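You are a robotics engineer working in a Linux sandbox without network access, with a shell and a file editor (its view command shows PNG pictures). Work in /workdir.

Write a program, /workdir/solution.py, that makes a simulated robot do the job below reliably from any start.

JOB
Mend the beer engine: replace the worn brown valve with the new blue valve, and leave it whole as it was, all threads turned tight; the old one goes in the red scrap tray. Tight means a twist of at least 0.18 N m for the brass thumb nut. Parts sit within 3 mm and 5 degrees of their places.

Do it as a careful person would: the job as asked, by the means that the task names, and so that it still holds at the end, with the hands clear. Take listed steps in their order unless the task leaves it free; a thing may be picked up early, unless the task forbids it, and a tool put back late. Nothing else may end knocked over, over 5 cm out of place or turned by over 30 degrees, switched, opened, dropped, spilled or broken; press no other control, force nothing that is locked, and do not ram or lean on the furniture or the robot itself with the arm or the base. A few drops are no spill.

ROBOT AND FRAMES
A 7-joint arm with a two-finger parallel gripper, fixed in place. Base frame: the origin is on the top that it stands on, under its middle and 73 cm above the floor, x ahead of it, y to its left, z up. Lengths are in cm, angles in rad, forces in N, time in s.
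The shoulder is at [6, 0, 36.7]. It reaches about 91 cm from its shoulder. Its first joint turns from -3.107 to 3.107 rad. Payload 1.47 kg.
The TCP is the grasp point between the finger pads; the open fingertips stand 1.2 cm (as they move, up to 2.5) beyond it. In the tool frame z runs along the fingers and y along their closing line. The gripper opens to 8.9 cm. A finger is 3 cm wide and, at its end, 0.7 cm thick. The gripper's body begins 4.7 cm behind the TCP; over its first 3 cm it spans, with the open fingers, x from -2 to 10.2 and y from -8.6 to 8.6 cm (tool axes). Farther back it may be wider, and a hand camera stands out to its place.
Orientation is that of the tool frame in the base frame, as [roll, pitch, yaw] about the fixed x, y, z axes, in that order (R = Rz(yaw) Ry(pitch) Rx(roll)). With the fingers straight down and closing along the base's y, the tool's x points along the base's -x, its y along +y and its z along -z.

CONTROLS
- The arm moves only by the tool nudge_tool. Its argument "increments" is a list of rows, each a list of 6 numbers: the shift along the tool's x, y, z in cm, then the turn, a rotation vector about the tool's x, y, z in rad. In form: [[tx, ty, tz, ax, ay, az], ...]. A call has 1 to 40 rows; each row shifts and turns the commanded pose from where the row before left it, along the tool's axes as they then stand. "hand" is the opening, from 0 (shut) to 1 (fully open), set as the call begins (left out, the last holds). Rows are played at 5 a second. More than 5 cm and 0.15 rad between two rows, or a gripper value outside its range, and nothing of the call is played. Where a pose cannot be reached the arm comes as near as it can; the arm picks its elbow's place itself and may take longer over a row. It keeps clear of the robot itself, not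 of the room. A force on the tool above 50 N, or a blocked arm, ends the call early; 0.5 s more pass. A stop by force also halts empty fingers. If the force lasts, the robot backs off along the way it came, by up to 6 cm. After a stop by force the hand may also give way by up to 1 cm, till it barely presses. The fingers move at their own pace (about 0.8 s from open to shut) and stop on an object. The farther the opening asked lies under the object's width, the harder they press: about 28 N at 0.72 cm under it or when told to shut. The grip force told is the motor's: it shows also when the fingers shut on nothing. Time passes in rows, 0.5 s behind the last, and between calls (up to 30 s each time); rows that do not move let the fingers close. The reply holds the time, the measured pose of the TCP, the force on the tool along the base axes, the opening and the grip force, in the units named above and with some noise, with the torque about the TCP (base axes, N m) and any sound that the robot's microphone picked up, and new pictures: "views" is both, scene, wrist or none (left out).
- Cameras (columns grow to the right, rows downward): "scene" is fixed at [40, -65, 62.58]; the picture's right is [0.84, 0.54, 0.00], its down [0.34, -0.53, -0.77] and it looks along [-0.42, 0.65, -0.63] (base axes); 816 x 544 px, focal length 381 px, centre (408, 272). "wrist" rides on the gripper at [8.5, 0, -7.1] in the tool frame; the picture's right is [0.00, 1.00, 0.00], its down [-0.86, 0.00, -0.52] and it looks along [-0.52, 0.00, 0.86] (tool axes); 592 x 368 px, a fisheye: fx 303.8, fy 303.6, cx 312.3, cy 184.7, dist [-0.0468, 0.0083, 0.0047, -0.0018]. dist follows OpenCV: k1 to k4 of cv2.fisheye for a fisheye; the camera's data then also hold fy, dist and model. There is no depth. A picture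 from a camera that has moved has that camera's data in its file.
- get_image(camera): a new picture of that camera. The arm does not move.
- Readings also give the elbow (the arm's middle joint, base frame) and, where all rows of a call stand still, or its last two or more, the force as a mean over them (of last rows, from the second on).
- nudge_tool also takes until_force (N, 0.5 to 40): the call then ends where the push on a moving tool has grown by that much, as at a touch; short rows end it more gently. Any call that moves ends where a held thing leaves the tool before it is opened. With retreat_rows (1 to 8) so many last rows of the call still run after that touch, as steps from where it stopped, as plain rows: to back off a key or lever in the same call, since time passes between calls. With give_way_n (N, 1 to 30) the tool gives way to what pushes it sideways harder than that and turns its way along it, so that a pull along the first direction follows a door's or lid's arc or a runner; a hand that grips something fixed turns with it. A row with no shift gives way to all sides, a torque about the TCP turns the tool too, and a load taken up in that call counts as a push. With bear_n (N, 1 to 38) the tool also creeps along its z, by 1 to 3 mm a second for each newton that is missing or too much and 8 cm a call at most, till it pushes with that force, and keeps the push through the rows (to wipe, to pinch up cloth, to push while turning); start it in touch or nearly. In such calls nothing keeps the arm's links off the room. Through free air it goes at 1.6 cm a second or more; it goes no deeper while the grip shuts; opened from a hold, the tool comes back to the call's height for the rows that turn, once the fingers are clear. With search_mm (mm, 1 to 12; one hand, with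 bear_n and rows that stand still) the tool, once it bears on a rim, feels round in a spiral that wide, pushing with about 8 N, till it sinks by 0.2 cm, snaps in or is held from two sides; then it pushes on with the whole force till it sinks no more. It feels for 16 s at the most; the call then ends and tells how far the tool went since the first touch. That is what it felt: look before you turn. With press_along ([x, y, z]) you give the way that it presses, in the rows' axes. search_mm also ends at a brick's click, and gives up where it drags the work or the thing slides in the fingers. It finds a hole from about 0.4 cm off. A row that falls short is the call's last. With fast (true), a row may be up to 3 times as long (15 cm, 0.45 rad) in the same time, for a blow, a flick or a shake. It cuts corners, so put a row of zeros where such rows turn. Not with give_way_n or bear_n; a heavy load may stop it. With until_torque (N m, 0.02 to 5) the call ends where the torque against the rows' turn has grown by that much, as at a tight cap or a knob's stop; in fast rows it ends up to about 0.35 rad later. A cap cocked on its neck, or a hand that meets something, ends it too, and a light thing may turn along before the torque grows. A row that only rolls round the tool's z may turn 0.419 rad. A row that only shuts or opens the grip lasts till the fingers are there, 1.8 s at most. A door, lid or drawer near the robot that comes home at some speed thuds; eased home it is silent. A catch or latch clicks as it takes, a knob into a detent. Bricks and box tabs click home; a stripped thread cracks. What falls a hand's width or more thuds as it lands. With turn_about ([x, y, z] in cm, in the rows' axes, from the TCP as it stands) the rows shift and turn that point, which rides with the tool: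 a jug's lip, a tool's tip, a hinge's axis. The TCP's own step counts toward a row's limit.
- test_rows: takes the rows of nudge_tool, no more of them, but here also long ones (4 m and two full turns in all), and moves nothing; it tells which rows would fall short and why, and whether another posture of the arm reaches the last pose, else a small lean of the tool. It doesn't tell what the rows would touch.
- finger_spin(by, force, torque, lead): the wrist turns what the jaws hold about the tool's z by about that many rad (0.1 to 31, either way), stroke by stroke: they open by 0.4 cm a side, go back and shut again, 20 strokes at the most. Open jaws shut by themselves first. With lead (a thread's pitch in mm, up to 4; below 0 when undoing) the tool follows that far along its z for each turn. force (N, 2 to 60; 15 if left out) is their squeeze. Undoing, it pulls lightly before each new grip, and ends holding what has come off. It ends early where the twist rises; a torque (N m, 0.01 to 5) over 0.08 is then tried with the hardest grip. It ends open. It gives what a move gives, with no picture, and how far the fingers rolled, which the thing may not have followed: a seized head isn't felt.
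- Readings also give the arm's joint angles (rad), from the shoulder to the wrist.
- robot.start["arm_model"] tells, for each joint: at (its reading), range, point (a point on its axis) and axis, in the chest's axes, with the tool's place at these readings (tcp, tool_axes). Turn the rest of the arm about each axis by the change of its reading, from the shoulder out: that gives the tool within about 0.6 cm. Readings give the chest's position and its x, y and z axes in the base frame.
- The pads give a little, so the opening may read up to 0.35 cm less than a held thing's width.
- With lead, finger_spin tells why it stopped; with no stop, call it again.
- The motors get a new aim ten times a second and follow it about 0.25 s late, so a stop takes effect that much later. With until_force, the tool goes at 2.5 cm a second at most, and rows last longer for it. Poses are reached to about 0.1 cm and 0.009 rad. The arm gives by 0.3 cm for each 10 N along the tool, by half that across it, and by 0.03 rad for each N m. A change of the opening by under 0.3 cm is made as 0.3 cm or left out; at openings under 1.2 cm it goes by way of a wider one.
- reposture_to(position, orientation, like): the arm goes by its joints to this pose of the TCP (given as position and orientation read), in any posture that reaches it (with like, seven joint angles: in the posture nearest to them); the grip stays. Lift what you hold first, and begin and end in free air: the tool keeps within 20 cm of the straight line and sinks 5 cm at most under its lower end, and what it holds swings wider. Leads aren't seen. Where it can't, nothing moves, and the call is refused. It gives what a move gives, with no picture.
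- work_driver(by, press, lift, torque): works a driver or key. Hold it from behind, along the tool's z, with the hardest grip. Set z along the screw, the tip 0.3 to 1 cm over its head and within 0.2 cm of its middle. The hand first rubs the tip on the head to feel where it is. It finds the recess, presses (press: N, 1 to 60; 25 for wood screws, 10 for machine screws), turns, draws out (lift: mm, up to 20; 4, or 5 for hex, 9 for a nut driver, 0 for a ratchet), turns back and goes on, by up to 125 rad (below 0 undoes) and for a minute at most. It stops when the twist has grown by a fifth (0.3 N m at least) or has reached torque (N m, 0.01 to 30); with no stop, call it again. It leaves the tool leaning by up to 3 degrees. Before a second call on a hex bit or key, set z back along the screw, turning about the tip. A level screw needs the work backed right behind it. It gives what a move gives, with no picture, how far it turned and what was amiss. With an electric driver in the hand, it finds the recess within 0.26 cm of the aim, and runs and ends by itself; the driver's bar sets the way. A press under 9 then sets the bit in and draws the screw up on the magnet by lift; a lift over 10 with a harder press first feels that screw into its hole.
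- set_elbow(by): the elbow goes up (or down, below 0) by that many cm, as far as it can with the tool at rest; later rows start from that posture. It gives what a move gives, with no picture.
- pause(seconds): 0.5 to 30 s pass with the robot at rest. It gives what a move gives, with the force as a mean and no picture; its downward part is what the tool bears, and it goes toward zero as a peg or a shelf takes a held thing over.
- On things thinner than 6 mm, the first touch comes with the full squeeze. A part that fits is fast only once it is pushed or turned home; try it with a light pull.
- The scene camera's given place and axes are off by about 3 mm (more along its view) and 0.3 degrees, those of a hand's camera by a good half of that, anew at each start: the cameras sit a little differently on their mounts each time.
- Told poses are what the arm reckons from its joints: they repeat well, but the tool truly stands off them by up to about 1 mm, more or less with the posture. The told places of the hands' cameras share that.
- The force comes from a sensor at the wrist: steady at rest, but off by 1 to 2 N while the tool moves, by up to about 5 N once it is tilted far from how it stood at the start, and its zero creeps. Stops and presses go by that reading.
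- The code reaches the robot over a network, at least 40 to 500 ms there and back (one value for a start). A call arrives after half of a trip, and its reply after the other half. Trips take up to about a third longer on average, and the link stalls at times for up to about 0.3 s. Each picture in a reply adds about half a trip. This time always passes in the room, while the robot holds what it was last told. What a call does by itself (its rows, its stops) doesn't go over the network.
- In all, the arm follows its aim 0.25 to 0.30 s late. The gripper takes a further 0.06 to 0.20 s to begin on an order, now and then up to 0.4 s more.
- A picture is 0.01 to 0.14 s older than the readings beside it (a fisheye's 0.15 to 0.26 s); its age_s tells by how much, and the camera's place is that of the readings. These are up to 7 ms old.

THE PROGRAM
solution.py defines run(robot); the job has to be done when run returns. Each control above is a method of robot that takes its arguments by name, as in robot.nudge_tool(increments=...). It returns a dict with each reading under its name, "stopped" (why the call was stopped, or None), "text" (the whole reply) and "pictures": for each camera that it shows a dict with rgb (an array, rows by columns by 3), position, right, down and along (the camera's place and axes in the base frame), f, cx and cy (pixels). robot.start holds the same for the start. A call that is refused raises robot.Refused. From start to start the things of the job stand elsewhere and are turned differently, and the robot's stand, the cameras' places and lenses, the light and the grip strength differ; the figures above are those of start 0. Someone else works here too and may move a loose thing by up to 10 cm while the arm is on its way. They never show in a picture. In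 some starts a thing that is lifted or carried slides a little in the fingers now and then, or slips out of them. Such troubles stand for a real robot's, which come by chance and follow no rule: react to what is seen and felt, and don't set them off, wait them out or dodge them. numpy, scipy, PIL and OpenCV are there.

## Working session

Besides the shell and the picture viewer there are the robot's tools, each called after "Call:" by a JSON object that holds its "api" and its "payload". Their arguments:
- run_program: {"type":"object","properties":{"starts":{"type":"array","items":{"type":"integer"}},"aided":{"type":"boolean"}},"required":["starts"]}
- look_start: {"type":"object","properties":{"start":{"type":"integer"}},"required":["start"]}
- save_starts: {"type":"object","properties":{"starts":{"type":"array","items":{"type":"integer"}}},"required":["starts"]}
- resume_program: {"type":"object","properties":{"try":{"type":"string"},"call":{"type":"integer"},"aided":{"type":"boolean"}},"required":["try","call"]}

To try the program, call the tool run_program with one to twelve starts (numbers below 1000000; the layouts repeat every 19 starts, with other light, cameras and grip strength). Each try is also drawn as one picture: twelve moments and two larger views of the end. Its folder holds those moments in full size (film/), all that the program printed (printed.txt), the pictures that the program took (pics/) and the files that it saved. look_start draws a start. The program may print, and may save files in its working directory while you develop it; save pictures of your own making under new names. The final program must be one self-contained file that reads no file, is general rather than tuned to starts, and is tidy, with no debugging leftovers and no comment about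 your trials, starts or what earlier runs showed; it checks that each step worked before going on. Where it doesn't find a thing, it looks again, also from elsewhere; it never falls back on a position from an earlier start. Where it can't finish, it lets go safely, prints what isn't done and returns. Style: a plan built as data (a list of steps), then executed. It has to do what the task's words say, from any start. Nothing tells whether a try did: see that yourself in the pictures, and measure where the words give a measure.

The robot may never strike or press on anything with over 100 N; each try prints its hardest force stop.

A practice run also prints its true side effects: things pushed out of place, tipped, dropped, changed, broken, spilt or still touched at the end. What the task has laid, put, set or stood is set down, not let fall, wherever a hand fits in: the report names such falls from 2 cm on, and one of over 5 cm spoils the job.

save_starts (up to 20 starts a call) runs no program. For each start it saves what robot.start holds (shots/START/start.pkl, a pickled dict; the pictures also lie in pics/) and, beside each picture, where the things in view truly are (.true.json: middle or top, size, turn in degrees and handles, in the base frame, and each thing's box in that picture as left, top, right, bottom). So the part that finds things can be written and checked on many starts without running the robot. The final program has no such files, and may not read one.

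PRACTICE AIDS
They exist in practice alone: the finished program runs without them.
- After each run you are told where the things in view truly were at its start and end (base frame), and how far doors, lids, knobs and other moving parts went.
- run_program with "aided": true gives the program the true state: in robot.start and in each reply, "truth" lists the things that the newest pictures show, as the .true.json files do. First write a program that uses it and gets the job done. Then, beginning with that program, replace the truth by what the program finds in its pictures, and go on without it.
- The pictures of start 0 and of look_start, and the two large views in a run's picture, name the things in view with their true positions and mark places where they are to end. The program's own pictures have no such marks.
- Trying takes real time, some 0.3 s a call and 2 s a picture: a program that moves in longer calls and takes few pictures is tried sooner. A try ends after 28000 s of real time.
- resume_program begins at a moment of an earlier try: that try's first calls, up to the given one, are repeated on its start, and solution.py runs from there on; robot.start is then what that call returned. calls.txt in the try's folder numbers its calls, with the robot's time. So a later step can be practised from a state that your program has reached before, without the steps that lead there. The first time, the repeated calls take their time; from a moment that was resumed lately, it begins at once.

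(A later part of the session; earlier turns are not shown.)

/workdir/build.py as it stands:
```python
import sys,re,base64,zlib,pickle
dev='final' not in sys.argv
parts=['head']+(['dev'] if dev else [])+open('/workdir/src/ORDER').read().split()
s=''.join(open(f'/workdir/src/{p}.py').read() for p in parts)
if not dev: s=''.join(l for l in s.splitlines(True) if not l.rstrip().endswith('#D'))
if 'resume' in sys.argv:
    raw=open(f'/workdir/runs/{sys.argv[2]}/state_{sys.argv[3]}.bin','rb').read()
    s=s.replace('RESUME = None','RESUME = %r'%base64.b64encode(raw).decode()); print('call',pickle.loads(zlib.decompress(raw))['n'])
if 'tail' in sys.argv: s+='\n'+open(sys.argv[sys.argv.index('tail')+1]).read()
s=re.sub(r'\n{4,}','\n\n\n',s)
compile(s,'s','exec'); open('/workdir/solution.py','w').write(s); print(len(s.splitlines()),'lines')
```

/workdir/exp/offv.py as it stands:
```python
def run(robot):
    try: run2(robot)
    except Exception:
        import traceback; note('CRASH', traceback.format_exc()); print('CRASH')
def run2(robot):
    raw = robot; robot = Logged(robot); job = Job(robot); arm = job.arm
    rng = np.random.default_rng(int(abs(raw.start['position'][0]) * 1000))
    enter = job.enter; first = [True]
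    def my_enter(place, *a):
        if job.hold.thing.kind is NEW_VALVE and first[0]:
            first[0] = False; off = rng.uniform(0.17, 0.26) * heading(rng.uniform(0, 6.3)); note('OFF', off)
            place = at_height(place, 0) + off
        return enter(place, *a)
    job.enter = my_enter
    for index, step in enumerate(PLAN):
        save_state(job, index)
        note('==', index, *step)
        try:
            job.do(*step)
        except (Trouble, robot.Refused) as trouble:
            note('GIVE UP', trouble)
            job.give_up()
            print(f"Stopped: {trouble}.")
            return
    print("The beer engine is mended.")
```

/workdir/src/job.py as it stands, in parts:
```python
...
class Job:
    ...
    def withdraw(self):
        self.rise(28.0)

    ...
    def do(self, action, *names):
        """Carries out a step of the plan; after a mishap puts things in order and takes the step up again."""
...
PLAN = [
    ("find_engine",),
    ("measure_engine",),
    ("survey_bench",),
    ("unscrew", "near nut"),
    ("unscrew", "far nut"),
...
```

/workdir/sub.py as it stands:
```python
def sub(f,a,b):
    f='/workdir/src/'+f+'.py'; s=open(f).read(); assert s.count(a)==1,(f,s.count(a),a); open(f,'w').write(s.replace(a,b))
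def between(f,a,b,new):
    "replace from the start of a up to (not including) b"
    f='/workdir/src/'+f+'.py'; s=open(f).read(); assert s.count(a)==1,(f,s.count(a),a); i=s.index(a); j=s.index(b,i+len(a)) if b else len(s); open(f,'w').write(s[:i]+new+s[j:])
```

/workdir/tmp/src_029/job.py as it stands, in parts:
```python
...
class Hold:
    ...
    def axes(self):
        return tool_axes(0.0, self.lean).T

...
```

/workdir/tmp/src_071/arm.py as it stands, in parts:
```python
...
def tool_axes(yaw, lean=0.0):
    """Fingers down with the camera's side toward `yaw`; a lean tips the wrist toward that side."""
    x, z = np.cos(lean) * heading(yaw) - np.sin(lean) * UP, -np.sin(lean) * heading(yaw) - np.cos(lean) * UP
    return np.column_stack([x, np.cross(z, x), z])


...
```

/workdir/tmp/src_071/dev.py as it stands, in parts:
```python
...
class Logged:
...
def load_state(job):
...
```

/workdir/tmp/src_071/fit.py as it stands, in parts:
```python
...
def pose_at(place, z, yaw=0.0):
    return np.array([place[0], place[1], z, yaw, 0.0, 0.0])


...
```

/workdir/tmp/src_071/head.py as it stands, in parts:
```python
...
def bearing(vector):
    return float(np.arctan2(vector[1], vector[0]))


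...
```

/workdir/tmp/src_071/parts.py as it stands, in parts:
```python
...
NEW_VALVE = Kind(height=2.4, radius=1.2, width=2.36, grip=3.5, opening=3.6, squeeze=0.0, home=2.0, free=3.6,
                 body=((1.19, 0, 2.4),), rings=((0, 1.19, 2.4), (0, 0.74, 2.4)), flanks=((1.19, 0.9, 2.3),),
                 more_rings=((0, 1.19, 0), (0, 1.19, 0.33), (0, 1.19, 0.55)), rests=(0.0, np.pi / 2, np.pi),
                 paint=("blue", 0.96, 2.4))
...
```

Call:
{"api": "run_program", "payload": {"starts": [324,325,326,327,328,330,333,336], "aided": true}}

```text
start 324: the program ran to its end; ended at 0 s after 0 calls; force stops 0; side effects: none; picture: runs/072_start324/film.png
truly, at the start (base frame, cm): blue valve middle [36.8, 30.3, 1.2], turned 14.0 degrees; clear barrel middle [20.7, 28.8, 6.2], turned 45.0 degrees; piston middle [20.7, 28.8, 8.7], turned 45.0 degrees; top plate middle [20.7, 28.8, 11.4], turned 45.0 degrees; brass thumb nut middle [17.5, 25.5, 12.1], turned 45.0 degrees; brass thumb nut middle [24.0, 32.0, 12.1], turned 45.0 degrees; scrap tray top [37.4, 43.6, 0.4], turned -25.0 degrees; leaflet middle [8.1, 47.6, 13.3], turned 52.0 degrees
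truly, at the end (base frame, cm): blue valve middle [36.8, 30.3, 1.2], turned 14.0 degrees; clear barrel middle [20.7, 28.8, 6.2], turned 45.0 degrees; piston middle [20.7, 28.8, 8.7], turned 45.0 degrees; top plate middle [20.7, 28.8, 11.4], turned 45.0 degrees; brass thumb nut middle [17.5, 25.5, 12.1], turned 45.0 degrees; brass thumb nut middle [24.0, 32.0, 12.1], turned 45.0 degrees; scrap tray top [37.4, 43.6, 0.4], turned -25.0 degrees; leaflet middle [8.1, 47.6, 13.3], turned 52.0 degrees
CRASH

start 325: the program ran to its end; ended at 0 s after 0 calls; force stops 0; side effects: none; picture: runs/072_start325/film.png
truly, at the start (base frame, cm): blue valve middle [38.4, -16.0, 1.2], turned -164.0 degrees; clear barrel middle [28.8, -20.7, 6.2], turned -45.0 degrees; piston middle [28.8, -20.7, 8.7], turned -45.0 degrees; top plate middle [28.8, -20.7, 11.4], turned -45.0 degrees; brass thumb nut middle [25.5, -17.5, 12.1], turned -45.0 degrees; brass thumb nut middle [32.0, -24.0, 12.1], turned -45.0 degrees; scrap tray top [51.1, -38.0, 0.4], turned -45.0 degrees; leaflet middle [41.4, 0.0, 13.3], turned -45.0 degrees
truly, at the end (base frame, cm): blue valve middle [38.4, -16.0, 1.2], turned -164.0 degrees; clear barrel middle [28.8, -20.7, 6.2], turned -45.0 degrees; piston middle [28.8, -20.7, 8.7], turned -45.0 degrees; top plate middle [28.8, -20.7, 11.4], turned -45.0 degrees; brass thumb nut middle [25.5, -17.5, 12.1], turned -45.0 degrees; brass thumb nut middle [32.0, -24.0, 12.1], turned -45.0 degrees; scrap tray top [51.1, -38.0, 0.4], turned -45.0 degrees; leaflet middle [41.4, 0.0, 13.3], turned -45.0 degrees
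CRASH

start 326: the program ran to its end; ended at 0 s after 0 calls; force stops 0; side effects: none; picture: runs/072_start326/film.png
truly, at the start (base frame, cm): blue valve middle [28.9, -22.7, 1.2], turned 151.0 degrees; clear barrel middle [24.3, -35.0, 6.2], turned 90.0 degrees; piston middle [24.3, -35.0, 8.7], turned 90.0 degrees; top plate middle [24.3, -35.0, 11.4], turned 90.0 degrees; brass thumb nut middle [24.3, -39.6, 12.1], turned 90.0 degrees; brass thumb nut middle [24.3, -30.4, 12.1], turned 90.0 degrees; scrap tray top [22.9, -12.0, 0.4], turned 146.0 degrees; leaflet middle [2.4, -39.9, 13.3], turned 94.0 degrees
truly, at the end (base frame, cm): blue valve middle [28.9, -22.7, 1.2], turned 151.0 degrees; clear barrel middle [24.3, -35.0, 6.2], turned 90.0 degrees; piston middle [24.3, -35.0, 8.7], turned 90.0 degrees; top plate middle [24.3, -35.0, 11.4], turned 90.0 degrees; brass thumb nut middle [24.3, -39.6, 12.1], turned 90.0 degrees; brass thumb nut middle [24.3, -30.4, 12.1], turned 90.0 degrees; scrap tray top [22.9, -12.0, 0.4], turned 146.0 degrees; leaflet middle [2.4, -39.9, 13.3], turned 94.0 degrees
CRASH

start 327: the program ran to its end; ended at 0 s after 0 calls; force stops 0; side effects: none; picture: runs/072_start327/film.png
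truly, at the start (base frame, cm): blue valve middle [51.0, 2.3, 1.2], turned -24.0 degrees; clear barrel middle [35.0, 5.7, 6.2], turned 0.0 degrees; piston middle [35.0, 5.7, 8.7], turned 0.0 degrees; top plate middle [35.0, 5.7, 11.4], turned 0.0 degrees; brass thumb nut middle [30.4, 5.7, 12.1], turned 0.0 degrees; brass thumb nut middle [39.6, 5.7, 12.1], turned 0.0 degrees; scrap tray top [63.0, 9.2, 0.4], turned 0.0 degrees; leaflet middle [41.8, 30.6, 13.3], turned -1.0 degrees
truly, at the end (base frame, cm): blue valve middle [51.0, 2.3, 1.2], turned -24.0 degrees; clear barrel middle [35.0, 5.7, 6.2], turned 0.0 degrees; piston middle [35.0, 5.7, 8.7], turned 0.0 degrees; top plate middle [35.0, 5.7, 11.4], turned 0.0 degrees; brass thumb nut middle [30.4, 5.7, 12.1], turned 0.0 degrees; brass thumb nut middle [39.6, 5.7, 12.1], turned 0.0 degrees; scrap tray top [63.0, 9.2, 0.4], turned 0.0 degrees; leaflet middle [41.8, 30.6, 13.3], turned -1.0 degrees
CRASH

start 328: the program ran to its end; ended at 0 s after 0 calls; force stops 0; side effects: none; picture: runs/072_start328/film.png
truly, at the start (base frame, cm): blue valve middle [50.7, -2.3, 1.2], turned -97.0 degrees; clear barrel middle [30.0, 5.7, 6.2], turned 0.0 degrees; piston middle [30.0, 5.7, 8.7], turned 0.0 degrees; top plate middle [30.0, 5.7, 11.4], turned 0.0 degrees; brass thumb nut middle [25.4, 5.7, 12.1], turned 0.0 degrees; brass thumb nut middle [34.6, 5.7, 12.1], turned 0.0 degrees; scrap tray top [55.3, 9.7, 0.4], turned -17.0 degrees; leaflet middle [35.2, 28.0, 13.3], turned 1.0 degrees; red scrap tray middle [55.3, 9.7, 1.4], turned -17.0 degrees
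truly, at the end (base frame, cm): blue valve middle [50.7, -2.3, 1.2], turned -97.0 degrees; clear barrel middle [30.0, 5.7, 6.2], turned 0.0 degrees; piston middle [30.0, 5.7, 8.7], turned 0.0 degrees; top plate middle [30.0, 5.7, 11.4], turned 0.0 degrees; brass thumb nut middle [25.4, 5.7, 12.1], turned 0.0 degrees; brass thumb nut middle [34.6, 5.7, 12.1], turned 0.0 degrees; scrap tray top [55.3, 9.7, 0.4], turned -17.0 degrees; leaflet middle [35.2, 28.0, 13.3], turned 1.0 degrees; red scrap tray middle [55.3, 9.7, 1.4], turned -17.0 degrees
CRASH

start 330: the program ran to its end; ended at 0 s after 0 calls; force stops 0; side effects: none; picture: runs/072_start330/film.png
truly, at the start (base frame, cm): blue valve middle [48.0, -1.6, 1.2], turned 95.0 degrees; clear barrel middle [35.0, 5.7, 6.2], turned 0.0 degrees; piston middle [35.0, 5.7, 8.7], turned 0.0 degrees; top plate middle [35.0, 5.7, 11.4], turned 0.0 degrees; brass thumb nut middle [30.4, 5.7, 12.1], turned 0.0 degrees; brass thumb nut middle [39.6, 5.7, 12.1], turned 0.0 degrees; scrap tray top [57.2, 0.4, 0.4], turned 96.0 degrees
truly, at the end (base frame, cm): blue valve middle [48.0, -1.6, 1.2], turned 95.0 degrees; clear barrel middle [35.0, 5.7, 6.2], turned 0.0 degrees; piston middle [35.0, 5.7, 8.7], turned 0.0 degrees; top plate middle [35.0, 5.7, 11.4], turned 0.0 degrees; brass thumb nut middle [30.4, 5.7, 12.1], turned 0.0 degrees; brass thumb nut middle [39.6, 5.7, 12.1], turned 0.0 degrees; scrap tray top [57.2, 0.4, 0.4], turned 96.0 degrees
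CRASH

start 333: the program ran to its end; ended at 0 s after 0 calls; force stops 0; side effects: none; picture: runs/072_start333/film.png
truly, at the start (base frame, cm): blue valve middle [30.8, -9.6, 1.2], turned 142.0 degrees; clear barrel middle [41.9, -7.5, 6.2], turned 135.0 degrees; piston middle [41.9, -7.5, 8.7], turned 135.0 degrees; top plate middle [41.9, -7.5, 11.4], turned 135.0 degrees; brass thumb nut middle [45.2, -10.8, 12.1], turned 135.0 degrees; brass thumb nut middle [38.7, -4.3, 12.1], turned 135.0 degrees; scrap tray top [26.6, 5.8, 0.4], turned -28.0 degrees; leaflet middle [28.7, -26.9, 13.3], turned 134.0 degrees
truly, at the end (base frame, cm): blue valve middle [30.8, -9.6, 1.2], turned 142.0 degrees; clear barrel middle [41.9, -7.5, 6.2], turned 135.0 degrees; piston middle [41.9, -7.5, 8.7], turned 135.0 degrees; top plate middle [41.9, -7.5, 11.4], turned 135.0 degrees; brass thumb nut middle [45.2, -10.8, 12.1], turned 135.0 degrees; brass thumb nut middle [38.7, -4.3, 12.1], turned 135.0 degrees; scrap tray top [26.6, 5.8, 0.4], turned -28.0 degrees; leaflet middle [28.7, -26.9, 13.3], turned 134.0 degrees
CRASH

start 336: the program ran to its end; ended at 0 s after 0 calls; force stops 0; side effects: none; picture: runs/072_start336/film.png
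truly, at the start (base frame, cm): blue valve middle [15.3, 36.4, 1.2], turned 161.0 degrees; clear barrel middle [20.7, 28.8, 6.2], turned 45.0 degrees; piston middle [20.7, 28.8, 8.7], turned 45.0 degrees; top plate middle [20.7, 28.8, 11.4], turned 45.0 degrees; brass thumb nut middle [17.5, 25.5, 12.1], turned 45.0 degrees; brass thumb nut middle [24.0, 32.0, 12.1], turned 45.0 degrees; scrap tray top [38.0, 51.1, 0.4], turned 45.0 degrees; leaflet middle [3.1, 43.2, 13.3], turned 46.0 degrees
truly, at the end (base frame, cm): blue valve middle [15.3, 36.4, 1.2], turned 161.0 degrees; clear barrel middle [20.7, 28.8, 6.2], turned 45.0 degrees; piston middle [20.7, 28.8, 8.7], turned 45.0 degrees; top plate middle [20.7, 28.8, 11.4], turned 45.0 degrees; brass thumb nut middle [17.5, 25.5, 12.1], turned 45.0 degrees; brass thumb nut middle [24.0, 32.0, 12.1], turned 45.0 degrees; scrap tray top [38.0, 51.1, 0.4], turned 45.0 degrees; leaflet middle [3.1, 43.2, 13.3], turned 46.0 degrees
CRASH
```

```bash
cd /workdir && cat runs/072_start324/log.txt | cut -c1-200; cat src/dev.py
```

```text
0 0s CRASH Traceback (most recent call last):
  File "solution.py", line 2188, in run
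    try: run2(robot)
         ~~~~^^^^^^^
  File "solution.py", line 2202, in run2
    save_state(job, index)
    ~~~~~~~~~~^^^^^^^^^^^^
  File "solution.py", line 121, in save_state
    open('state_%d.bin' % index, 'wb').write(zlib.compress(pickle.dumps(d)))
                                                           ~~~~~~~~~~~~^^^
AttributeError: Can't get local object 'run2.<locals>.my_enter'


import pickle, time
STATE = {'n': 0, 'clock': 0, 'truth': [], 'last': None}
def fmt(a):
    if isinstance(a, (list, tuple)): return '(' + ' '.join(fmt(x) for x in a) + ')'
    if isinstance(a, np.ndarray): return '[' + ' '.join('%.2f' % x if abs(x) > 0.02 or x == 0 else '%.3f' % x for x in a.ravel()) + ']'
    if isinstance(a, float): return '%.2f' % a
    return str(a)
def note(*a):
    with open('log.txt', 'a') as f: f.write('%d %.0fs ' % (STATE['n'], STATE['clock']) + ' '.join(fmt(x) for x in a) + '\n')
NAMES = {'near nut': 'brass thumb nut', 'far nut': 'brass thumb nut', 'barrel': 'clear barrel', 'old valve': 'worn brown valve', 'new valve': 'blue valve', 'tray': 'red scrap tray'}
def true_thing(name, near):
    ts = [t for t in STATE['truth'] if t['name'] == NAMES.get(name, name)]
    return min(ts, key=lambda t: np.linalg.norm(np.array(t['centre']) - near[:3])) if ts else None
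def truth(name, pose):
    t = true_thing(name, pose)
    return 'T(%.2f %.2f z%.1f t%s y%s)' % (t['centre'][0] - pose[0], t['centre'][1] - pose[1], t['foot_top_z'][0], t.get('tilt'), t['yaw']) if t else ''
def truth_in_hand(name):
    r = STATE['last']; p = np.array(r['position']); t = true_thing(name, p)
    if not t: return ''
    R = Rotation.from_euler('xyz', r['orientation']).as_matrix()
    return 'H' + fmt((np.array([*t['centre'][:2], t['foot_top_z'][0]]) - p) @ R) + 't%s' % t.get('tilt')
class Logged:
    def __init__(s, robot):
        s.r = robot; s.start = robot.start; s.Refused = robot.Refused; STATE['truth'] = robot.start.get('truth', []); STATE['last'] = robot.start; s.prev = {}
    def __getattr__(s, name):
        def call(**k):
            r = getattr(s.r, name)(**k); STATE['n'] += 1
            if 'position' in r: STATE['last'] = r; STATE['clock'] = r['clock']
            if r.get('truth'):
                STATE['truth'] = r['truth']
            d = {x: y for x, y in r.items() if x != 'pictures'}; d['call'] = (name, k); d['n'] = STATE['n']
            with open('log.pkl', 'ab') as f: pickle.dump(d, f)
            for l in r['text'].split('\n'):
                if 'heard' in l or ('reach' in l and name != 'test_rows') or (r.get('stopped') and l.startswith('stopped') and not any(u in k for u in ('until_force', 'until_torque'))): note('!!', l[:150])
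            return r
        return call

RESUME = None
def save_state(job, index):
    import zlib
    b = job.bench and {k: v for k, v in vars(job.bench).items() if k not in ('cells',)}
    if b: b['room'], b['inland'] = (np.round(np.minimum(b[k], 12) * 8).astype(np.uint8) for k in ('room', 'inland')); b['fixtures'] = b['fixtures'].astype(np.float32)
    plain = {k: v for k, v in vars(job).items() if k not in ('robot', 'arm', 'bench', 'things', 'views', 'hold', 'carry')}
    d = dict(n=STATE['n'], index=index, plain=plain, bench=b, mount=job.arm.mount, aim=(job.arm.aim, job.arm.aim_axes),
             things={n: ([k for k, v in globals().items() if v is t.kind][0], {a: b for a, b in vars(t).items() if a not in ('name', 'kind')}) for n, t in job.things.items()})
    open('state_%d.bin' % index, 'wb').write(zlib.compress(pickle.dumps(d)))
def load_state(job):
    import zlib, base64
    if RESUME is None: return 0
    d = pickle.loads(zlib.decompress(base64.b64decode(RESUME)))
    vars(job).update(d['plain']); job.arm.mount = d['mount']; job.arm.aim, job.arm.aim_axes = d['aim']; STATE['n'] = d['n']
    job.things = {n: Thing(n, globals()[k], **rest) for n, (k, rest) in d['things'].items()}
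    b = job.bench = Bench.__new__(Bench); vars(b).update(d['bench']); b.cells = lattice([0, 0], b.HALF, b.CELL)
    b.room, b.inland = b.room / 8, b.inland / 8
    return d['index']
```

```bash
cd /workdir && python3 - <<'E'
from sub import *
sub('dev',"'hold', 'carry')}","'hold') and not callable(v)}")
E
python3 build.py tail exp/offv.py
```

```text
2211 lines
```

Call:
{"api": "run_program", "payload": {"starts": [324,326,327,328,330,333], "aided": true}}

```text
start 324: the program ran to its end; ended at 1614 s after 935 calls; force stops 0; side effects: none; picture: runs/073_start324/film.png
truly, at the start (base frame, cm): blue valve middle [36.8, 30.3, 1.2], turned 14.0 degrees; clear barrel middle [20.7, 28.8, 6.2], turned 45.0 degrees; piston middle [20.7, 28.8, 8.7], turned 45.0 degrees; top plate middle [20.7, 28.8, 11.4], turned 45.0 degrees; brass thumb nut middle [17.5, 25.5, 12.1], turned 45.0 degrees; brass thumb nut middle [24.0, 32.0, 12.1], turned 45.0 degrees; scrap tray top [37.4, 43.6, 0.4], turned -25.0 degrees; leaflet middle [8.1, 47.6, 13.3], turned 52.0 degrees
truly, at the end (base frame, cm): clear barrel middle [20.8, 28.9, 6.2], turned -15.0 degrees; piston middle [20.8, 28.9, 8.7], turned 45.0 degrees; top plate middle [20.8, 28.8, 11.4], turned 45.0 degrees; brass thumb nut middle [17.5, 25.5, 12.2], turned 85.0 degrees; brass thumb nut middle [24.0, 32.0, 12.2], turned 111.0 degrees; worn brown valve middle [37.4, 43.6, 1.6], turned 51.0 degrees; scrap tray top [37.4, 43.6, 0.4], turned -25.0 degrees; leaflet middle [8.1, 47.6, 13.3], turned 52.0 degrees; red scrap tray middle [37.4, 43.6, 1.4], turned -25.0 degrees
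The beer engine is mended.

start 326: the program ran to its end; ended at 1466 s after 1130 calls; force stops 0; side effects: none; picture: runs/073_start326/film.png
truly, at the start (base frame, cm): blue valve middle [28.9, -22.7, 1.2], turned 151.0 degrees; clear barrel middle [24.3, -35.0, 6.2], turned 90.0 degrees; piston middle [24.3, -35.0, 8.7], turned 90.0 degrees; top plate middle [24.3, -35.0, 11.4], turned 90.0 degrees; brass thumb nut middle [24.3, -39.6, 12.1], turned 90.0 degrees; brass thumb nut middle [24.3, -30.4, 12.1], turned 90.0 degrees; scrap tray top [22.9, -12.0, 0.4], turned 146.0 degrees; leaflet middle [2.4, -39.9, 13.3], turned 94.0 degrees
truly, at the end (base frame, cm): clear barrel middle [24.3, -35.1, 6.2], turned 90.0 degrees; piston middle [24.3, -35.1, 8.7], turned 90.0 degrees; top plate middle [24.3, -35.1, 11.4], turned 90.0 degrees; brass thumb nut middle [24.3, -39.6, 12.2], turned 151.0 degrees; brass thumb nut middle [24.3, -30.4, 12.2], turned 119.0 degrees; worn brown valve middle [24.8, -14.6, 1.6], turned 132.0 degrees; scrap tray top [22.9, -12.0, 0.4], turned 146.0 degrees; leaflet middle [2.4, -39.9, 13.3], turned 94.0 degrees; red scrap tray middle [22.9, -12.0, 1.4], turned 146.0 degrees
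truly, parts that move: orange gas valve turns from 0 (shut) to 90 (open) degrees: 0 at the start, 0 to 0 on the way, 0 at the end
The beer engine is mended.

start 327: the program ran to its end; ended at 1471 s after 1018 calls; force stops 0; side effects: none; picture: runs/073_start327/film.png
truly, at the start (base frame, cm): blue valve middle [51.0, 2.3, 1.2], turned -24.0 degrees; clear barrel middle [35.0, 5.7, 6.2], turned 0.0 degrees; piston middle [35.0, 5.7, 8.7], turned 0.0 degrees; top plate middle [35.0, 5.7, 11.4], turned 0.0 degrees; brass thumb nut middle [30.4, 5.7, 12.1], turned 0.0 degrees; brass thumb nut middle [39.6, 5.7, 12.1], turned 0.0 degrees; scrap tray top [63.0, 9.2, 0.4], turned 0.0 degrees; leaflet middle [41.8, 30.6, 13.3], turned -1.0 degrees
truly, at the end (base frame, cm): clear barrel middle [35.0, 5.7, 6.2], turned 0.0 degrees; piston middle [35.0, 5.7, 8.7], turned 1.0 degrees; top plate middle [35.0, 5.7, 11.4], turned 0.0 degrees; brass thumb nut middle [30.4, 5.7, 12.2], turned 45.0 degrees; brass thumb nut middle [39.6, 5.7, 12.2], turned 73.0 degrees; worn brown valve middle [63.0, 9.3, 1.6], turned -14.0 degrees; scrap tray top [63.0, 9.2, 0.4], turned 0.0 degrees; leaflet middle [41.8, 30.6, 13.3], turned -1.0 degrees; red scrap tray middle [63.0, 9.2, 1.4], turned 0.0 degrees
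The beer engine is mended.

start 328: the program ran to its end; ended at 1312 s after 929 calls; force stops 0; side effects: none; picture: runs/073_start328/film.png
truly, at the start (base frame, cm): blue valve middle [50.7, -2.3, 1.2], turned -97.0 degrees; clear barrel middle [30.0, 5.7, 6.2], turned 0.0 degrees; piston middle [30.0, 5.7, 8.7], turned 0.0 degrees; top plate middle [30.0, 5.7, 11.4], turned 0.0 degrees; brass thumb nut middle [25.4, 5.7, 12.1], turned 0.0 degrees; brass thumb nut middle [34.6, 5.7, 12.1], turned 0.0 degrees; scrap tray top [55.3, 9.7, 0.4], turned -17.0 degrees; leaflet middle [35.2, 28.0, 13.3], turned 1.0 degrees; red scrap tray middle [55.3, 9.7, 1.4], turned -17.0 degrees
truly, at the end (base frame, cm): clear barrel middle [30.1, 5.7, 6.2], turned 0.0 degrees; piston middle [30.0, 5.7, 8.7], turned 0.0 degrees; top plate middle [30.0, 5.7, 11.4], turned 0.0 degrees; brass thumb nut middle [25.4, 5.7, 12.1], turned 69.0 degrees; brass thumb nut middle [34.6, 5.7, 12.1], turned 18.0 degrees; worn brown valve middle [55.3, 9.8, 1.6], turned -31.0 degrees; scrap tray top [55.3, 9.7, 0.4], turned -17.0 degrees; leaflet middle [35.2, 28.0, 13.3], turned 1.0 degrees; red scrap tray middle [55.3, 9.7, 1.4], turned -17.0 degrees
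The beer engine is mended.

start 330: the program ran to its end; ended at 1295 s after 950 calls; force stops 0; side effects: none; picture: runs/073_start330/film.png
truly, at the start (base frame, cm): blue valve middle [48.0, -1.6, 1.2], turned 95.0 degrees; clear barrel middle [35.0, 5.7, 6.2], turned 0.0 degrees; piston middle [35.0, 5.7, 8.7], turned 0.0 degrees; top plate middle [35.0, 5.7, 11.4], turned 0.0 degrees; brass thumb nut middle [30.4, 5.7, 12.1], turned 0.0 degrees; brass thumb nut middle [39.6, 5.7, 12.1], turned 0.0 degrees; scrap tray top [57.2, 0.4, 0.4], turned 96.0 degrees
truly, at the end (base frame, cm): clear barrel middle [35.1, 5.7, 6.2], turned 0.0 degrees; piston middle [35.1, 5.7, 8.7], turned 0.0 degrees; top plate middle [35.1, 5.7, 11.4], turned 0.0 degrees; brass thumb nut middle [30.4, 5.7, 12.2], turned 34.0 degrees; brass thumb nut middle [39.6, 5.7, 12.2], turned 81.0 degrees; worn brown valve middle [57.3, 0.4, 1.6], turned -7.0 degrees; scrap tray top [57.2, 0.4, 0.4], turned 96.0 degrees; leaflet middle [43.1, 23.7, 13.3], turned -2.0 degrees; red scrap tray middle [57.2, 0.4, 1.4], turned 96.0 degrees
The beer engine is mended.

start 333: the program ran to its end; ended at 1551 s after 903 calls; force stops 0; side effects: none; picture: runs/073_start333/film.png
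truly, at the start (base frame, cm): blue valve middle [30.8, -9.6, 1.2], turned 142.0 degrees; clear barrel middle [41.9, -7.5, 6.2], turned 135.0 degrees; piston middle [41.9, -7.5, 8.7], turned 135.0 degrees; top plate middle [41.9, -7.5, 11.4], turned 135.0 degrees; brass thumb nut middle [45.2, -10.8, 12.1], turned 135.0 degrees; brass thumb nut middle [38.7, -4.3, 12.1], turned 135.0 degrees; scrap tray top [26.6, 5.8, 0.4], turned -28.0 degrees; leaflet middle [28.7, -26.9, 13.3], turned 134.0 degrees
truly, at the end (base frame, cm): clear barrel middle [42.0, -7.5, 6.2], turned 134.0 degrees; piston middle [42.0, -7.5, 8.7], turned 138.0 degrees; top plate middle [41.9, -7.6, 11.4], turned 135.0 degrees; brass thumb nut middle [45.2, -10.8, 12.2], turned -146.0 degrees; brass thumb nut middle [38.7, -4.3, 12.2], turned 161.0 degrees; worn brown valve middle [29.4, 4.2, 1.6], turned 142.0 degrees; scrap tray top [26.6, 5.8, 0.4], turned -28.0 degrees; leaflet middle [28.7, -26.9, 13.3], turned 134.0 degrees; red scrap tray middle [26.6, 5.8, 1.4], turned -28.0 degrees
truly, parts that move: orange gas valve turns from 0 (shut) to 90 (open) degrees: 0 at the start, 0 to 0 on the way, 0 at the end
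Trying again: the far nut slipped out of the fingers.
The beer engine is mended.
```

```bash
cd /workdir && grep -h "OFF\|pushed\|pressed\|seated new" runs/073_start*/log.txt | cut -c1-150
```

```text
347 651s OFF [0.19 -0.03 0.00]
357 669s pushed [20.82 28.82 1.99 1.02 0.000 0.006] [-1.30 0.90 0.20] True T(-0.02 -0.02 z2.0 t1 y48.0)
364 686s pressed 34 -0.06 [-0.20 0.70 0.50] T(-0.02 -0.03 z2.0 t0 y48.0)
368 690s seated new valve [0.06 -0.008 2.00 0.00 0.00 0.00] 0.92 T(-0.02 0.01 z2.0 t0 y48.0)
321 489s OFF [0.17 -0.10 0.00]
523 684s pushed [24.36 -35.01 2.11 -1.34 -0.006 -0.006] [0.10 0.30 0.70] True T(-0.06 -0.09 z2.0 t1 y165.0)
530 698s pressed 34 -0.09 [0.10 0.00 0.50] T(-0.06 -0.09 z2.0 t0 y165.0)
534 701s seated new valve [0.03 -0.009 2.00 0.00 0.00 0.00] 0.85 T(-0.03 -0.09 z2.0 t0 y165.0)
343 565s OFF [0.17 0.08 0.00]
465 698s pushed [35.01 5.70 2.15 0.23 -0.003 0.004] [0.10 0.20 0.30] True T(0.09 -0.00 z2.0 t1 y-11.0)
472 714s pressed 34 -0.09 [-0.40 0.00 0.60] T(0.08 0.00 z2.0 t0 y-11.0)
476 718s seated new valve [0.07 0.03 2.00 0.00 0.00 0.00] 0.91 T(0.06 -0.04 z2.0 t0 y-11.0)
332 512s OFF [-0.17 -0.11 0.00]
342 527s pushed [29.98 5.61 2.02 0.24 0.004 -0.002] [0.30 0.10 1.00] True T(0.02 -0.01 z2.0 t0 y-84.0)
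349 542s pressed 34 -0.09 [-0.10 -0.60 0.40] T(0.02 -0.00 z2.0 t0 y-84.0)
353 544s seated new valve [-0.007 -0.07 2.00 0.00 0.00 0.00] 0.89 T(0.04 -0.03 z2.0 t0 y-84.0)
332 510s OFF [0.15 -0.10 0.00]
367 547s pushed [35.05 5.68 2.56 0.24 -0.002 -0.000] [-0.50 0.30 0.70] True T(0.05 0.02 z2.6 t0 y109.0)
374 562s pressed 34 -0.11 [0.10 0.30 -0.20] T(0.05 0.03 z2.0 t0 y109.0)
378 565s seated new valve [0.019 0.018 2.00 0.00 0.00 0.00] 0.92 T(0.11 0.01 z2.0 t0 y109.0)
345 650s OFF [0.16 0.18 0.00]
387 708s pushed [41.98 -7.52 1.99 -0.55 -0.008 0.000] [-0.70 -0.10 0.50] True T(0.02 0.02 z2.0 t0 y55.0)
394 725s pressed 34 -0.11 [-0.20 0.10 0.90] T(0.02 0.02 z2.0 t0 y55.0)
398 729s seated new valve [0.05 0.019 2.00 0.00 0.00 0.00] 0.90 T(0.01 0.04 z2.0 t0 y55.0)
```

```bash
cd /workdir && cat build.py && cat > exp/x316.py <<'E'
def run(robot):
    robot = Logged(robot); job = Job(robot); arm = job.arm
    load_state(job); arm.aim, arm.aim_axes = arm.place, tool_axes(bearing(arm.axes[:, 0]))
    job.things["new valve"].pose = pose_at(job.frame, NEW_VALVE.home, job.frame[3]); job.rebuilding = True
    job.do(*PLAN[9]); job.do(*PLAN[10]); job.withdraw(); print('done')
E
python3 build.py resume 071_start316 9 tail exp/x316.py
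```

```text
import sys,re,base64,zlib,pickle
dev='final' not in sys.argv
parts=['head']+(['dev'] if dev else [])+open('/workdir/src/ORDER').read().split()
s=''.join(open(f'/workdir/src/{p}.py').read() for p in parts)
if not dev: s=''.join(l for l in s.splitlines(True) if not l.rstrip().endswith('#D'))
if 'resume' in sys.argv:
    raw=open(f'/workdir/runs/{sys.argv[2]}/state_{sys.argv[3]}.bin','rb').read()
    s=s.replace('RESUME = None','RESUME = %r'%base64.b64encode(raw).decode()); print('call',pickle.loads(zlib.decompress(raw))['n'])
if 'tail' in sys.argv: s+='\n'+open(sys.argv[sys.argv.index('tail')+1]).read()
s=re.sub(r'\n{4,}','\n\n\n',s)
compile(s,'s','exec'); open('/workdir/solution.py','w').write(s); print(len(s.splitlines()),'lines')
call 332
2191 lines
```

Call:
{"api": "resume_program", "payload": {"try": "071_start316", "call": 386, "aided": true}}

```text
start 316: the program ran to its end; ended at 778 s after 80 calls; force stops 0; side effects: none; picture: runs/074_start316/film.png
truly, at the start (base frame, cm): blue valve middle [23.7, -21.0, 1.2], turned -73.0 degrees; clear barrel middle [24.3, -35.0, 6.2], turned 90.0 degrees; piston middle [24.3, -35.0, 8.7], turned 90.0 degrees; top plate middle [24.3, -35.0, 11.4], turned 90.0 degrees; brass thumb nut middle [24.3, -39.6, 12.1], turned 90.0 degrees; brass thumb nut middle [24.3, -30.4, 12.1], turned 90.0 degrees; scrap tray top [25.6, -9.2, 0.4], turned 106.0 degrees; leaflet middle [2.6, -35.6, 13.3], turned 87.0 degrees
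truly, at the end (base frame, cm): blue valve middle [24.3, -35.1, 3.2], turned -39.0 degrees; clear barrel middle [24.3, -35.0, 6.2], turned 95.0 degrees; piston middle [15.2, -56.1, 5.8], turned 90.0 degrees; top plate middle [22.8, -53.2, 1.2], turned 90.0 degrees; brass thumb nut middle [31.3, -20.3, 0.8], turned 145.0 degrees; brass thumb nut middle [35.5, -35.0, 0.8], turned -160.0 degrees; worn brown valve middle [26.8, -9.9, 1.6], turned 2.0 degrees; scrap tray top [25.6, -9.2, 0.4], turned 106.0 degrees; leaflet middle [2.6, -35.6, 13.3], turned 87.0 degrees; red scrap tray middle [25.6, -9.2, 1.4], turned 106.0 degrees
truly, parts that move: orange gas valve turns from 0 (shut) to 90 (open) degrees: 0 at the start, 0 to 0 on the way, 0 at the end
done
```

```bash
cd /workdir && head -18 runs/074_start316/log.txt | cut -c1-170; python3 build.py final && python3 lint.py; awk 'length>120' solution.py; grep -n "note(\|truth\|#D\|open(" solution.py; grep -n "^# -----" -B3 solution.py | grep -v "^[0-9]*-$" | head -30
```

```text
345 674s guess new valve 0.91 [24.31 -35.11 1.99 0.00 -0.03 -0.05] T(0.05 -0.03 z2.0 t0 y-39.0)
356 693s checked ((0.86 [24.22 -35.01 2.05 0.00 0.007 0.001])) T(0.08 -0.08 z2.0 t0 y-39.0)
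363 720s pressed 34 -0.13 [0.20 0.10 0.40] T(0.06 -0.12 z2.0 t0 y-39.0)
367 723s seated new valve [-0.02 -0.04 2.00 1.57 0.00 0.00] 0.93 T(0.08 -0.08 z2.0 t0 y-39.0)
367 723s grip barrel 0.00 -0.47 0.00
377 736s see 8.00 [31.14 -50.05 0.00 -1.57 0.00 0.00] 0.81 shown 1.00 moved [-0.008 0.34]
377 736s at barrel T(0.06 -0.05 z0.0 t0 y95.0)
382 742s see 8.00 [31.17 -50.06 0.00 -1.57 0.00 0.00] 0.84 shown 1.00 moved [0.03 -0.003]
382 742s at barrel T(0.03 -0.04 z0.0 t0 y95.0)
389 749s hold barrel [0.018 0.00 6.88] -0.00 seen [-0.010 0.02 6.89] w 5.55 H[0.06 -0.04 6.88]t0
389 749s carry 17 ([15.00 7.00 2.00] [11.00 8.00 4.00] [7.00 8.00 6.00] [2.00 7.00 6.00] [0.00 5.00 8.00] [-0.00 1.00 8.00])
396 759s track barrel slid [0.00 0.00 -0.05] 0.78 H[0.07 -0.06 6.91]t0
405 771s enter barrel [0.00 0.00] [-0.02 0.05] [24.24 -34.97 2.20 -1.57 0.002 -0.001] [0.40 0.30 1.30] False T(0.06 -0.03 z2.2 t0 y95.0)
406 772s seat [24.23 -34.97 2.20 -1.57 0.002 -0.001] [0.00 0.20 0.50] T(0.07 -0.03 z2.2 t0 y95.0)
411 776s seated barrel [-0.019 0.017 2.20 0.00 0.00 0.00] 0.74 T(0.07 -0.03 z2.2 t0 y95.0)
2091 lines
unused top []
73-    return np.stack([x, y, np.full_like(x, z)], -1)
76:# ---------------------------------------------------------------- the parts
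--
145-    failed: tuple = ()          # grips that did not get hold of it: (place, axes)
148:# ---------------------------------------------------------------- pictures
--
268-    return guesses
271:# ---------------------------------------------------------------- finding parts by their outlines
--
526-    return fit[:6], (fit[6:8], fit[8:10])
529:# ---------------------------------------------------------------- the bench
--
670-        brink = 0.5 * np.maximum(7 - self.edge_from(landings), 0) + 2 * np.maximum(4 - self.edge_from(points), 0)
671-        return (2 + (falls / 3) ** 2) * (1 + (self.ground(points) > 0) + brink)
673:# ---------------------------------------------------------------- the arm
--
945-        return View(self.robot.get_image(camera="wrist")["pictures"]["wrist"], self.mount)
948:# ---------------------------------------------------------------- carrying
--
998-        ways = [direct] + [self.cheapest(direct[0], direct[-1], calm) for calm in ((0, 9), (0, 0), (9, 0))]
999-        return thinned(min(map(self.laid_out, ways), key=lambda way: way[0])[1], 2.0)
1001:# ---------------------------------------------------------------- the job
```

```bash
cd /workdir && python3 - <<'E'
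for f in ('arm','job'):
    p=f'src/{f}.py'; s=open(p).read(); open(p,'w').write('\n'+s)
E
python3 build.py resume 071_start316 9 tail exp/x316.py
```

```text
call 332
2193 lines
```

Call:
{"api": "resume_program", "payload": {"try": "071_start316", "call": 373, "aided": true}}

```text
start 316: the program ran to its end; ended at 781 s after 117 calls; force stops 0; side effects: none; picture: runs/075_start316/film.png
truly, at the start (base frame, cm): blue valve middle [23.7, -21.0, 1.2], turned -73.0 degrees; clear barrel middle [24.3, -35.0, 6.2], turned 90.0 degrees; piston middle [24.3, -35.0, 8.7], turned 90.0 degrees; top plate middle [24.3, -35.0, 11.4], turned 90.0 degrees; brass thumb nut middle [24.3, -39.6, 12.1], turned 90.0 degrees; brass thumb nut middle [24.3, -30.4, 12.1], turned 90.0 degrees; scrap tray top [25.6, -9.2, 0.4], turned 106.0 degrees; leaflet middle [2.6, -35.6, 13.3], turned 87.0 degrees
truly, at the end (base frame, cm): blue valve middle [24.3, -35.1, 3.2], turned -39.0 degrees; clear barrel middle [24.3, -35.1, 6.2], turned 95.0 degrees; piston middle [15.2, -56.1, 5.8], turned 90.0 degrees; top plate middle [22.8, -53.2, 1.2], turned 90.0 degrees; brass thumb nut middle [31.3, -20.3, 0.8], turned 145.0 degrees; brass thumb nut middle [35.5, -35.0, 0.8], turned -160.0 degrees; worn brown valve middle [26.8, -9.9, 1.6], turned 2.0 degrees; scrap tray top [25.6, -9.2, 0.4], turned 106.0 degrees; leaflet middle [2.6, -35.6, 13.3], turned 87.0 degrees; red scrap tray middle [25.6, -9.2, 1.4], turned 106.0 degrees
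truly, parts that move: orange gas valve turns from 0 (shut) to 90 (open) degrees: 0 at the start, 0 to 0 on the way, 0 at the end
done
```

```bash
cd /workdir && head -22 runs/075_start316/log.txt | cut -c1-170; python3 build.py final && python3 lint.py; awk 'length>120' solution.py; grep -n "note(\|truth\|#D\|open(" solution.py; cp solution.py tmp/final_076.py
```

```text
344 637s guess new valve 0.91 [24.28 -35.16 2.56 0.00 -0.06 -0.04] T(0.07 -0.01 z2.6 t1 y-39.0)
355 658s checked ((0.89 [24.19 -35.00 2.61 0.00 0.006 0.004])) T(0.10 -0.09 z2.6 t1 y-39.0)
361 672s see 2.40 [24.18 -35.04 2.61 0.00 0.00 0.00] 0.91 shown 1.00 moved [-0.020 -0.03]
361 672s at new valve T(0.12 -0.06 z2.6 t1 y-39.0)
365 676s see 2.40 [24.20 -35.00 2.61 0.00 0.00 0.00] 0.93 shown 1.00 moved [0.017 0.04]
365 676s at new valve T(0.10 -0.10 z2.6 t1 y-39.0)
372 682s hold new valve [0.04 0.00 3.51] -0.00 seen [-0.08 0.003 3.61] w 2.36 H[0.13 -0.07 3.52]t1
375 685s track new valve slid [-0.00 -0.00 0.001] 0.82 H[0.06 0.001 3.53]t1
375 685s carry 2 ([0.00 -0.00 6.00])
379 689s track new valve slid [-0.00 -0.00 0.06] 0.81 H[0.07 -0.08 3.61]t1
388 700s enter new valve [0.00 0.00] [0.05 -0.020] [24.19 -34.91 2.63 -1.33 0.004 -0.005] [0.20 -0.10 0.30] True T(0.01 -0.09 z2.6 t0 y-39.0)
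389 704s pushed [24.28 -35.04 2.06 -1.33 0.002 -0.005] [0.20 0.10 0.50] True T(0.02 -0.06 z2.0 t0 y-39.0)
396 718s pressed 34 -0.12 [0.00 0.20 0.50] T(0.03 -0.07 z2.0 t0 y-39.0)
400 722s seated new valve [0.03 -0.06 2.00 0.00 0.00 0.00] 0.92 T(0.03 -0.06 z2.0 t0 y-39.0)
400 722s grip barrel 0.00 -0.47 0.00
410 735s see 8.00 [31.15 -50.01 0.00 -1.57 0.00 0.00] 0.90 shown 1.00 moved [0.005 0.38]
410 735s at barrel T(0.05 -0.09 z0.0 t0 y95.0)
418 743s see 8.00 [31.16 -50.05 0.00 -1.57 0.00 0.00] 0.85 shown 1.00 moved [0.008 -0.04]
418 743s at barrel T(0.04 -0.05 z0.0 t0 y95.0)
425 750s hold barrel [-0.05 0.00 6.85] -0.00 seen [0.06 -0.003 6.80] w 5.55 H[0.03 -0.019 6.85]t0
425 750s carry 18 ([15.00 7.00 2.00] [11.00 8.00 4.00] [8.00 8.00 4.00] [4.00 8.00 6.00] [-0.00 6.00 6.00] [-0.00 2.00 8.00])
433 762s track barrel slid [-0.00 -0.00 0.009] 0.78 H[0.000 -0.07 6.89]t0
2093 lines
unused top []
```

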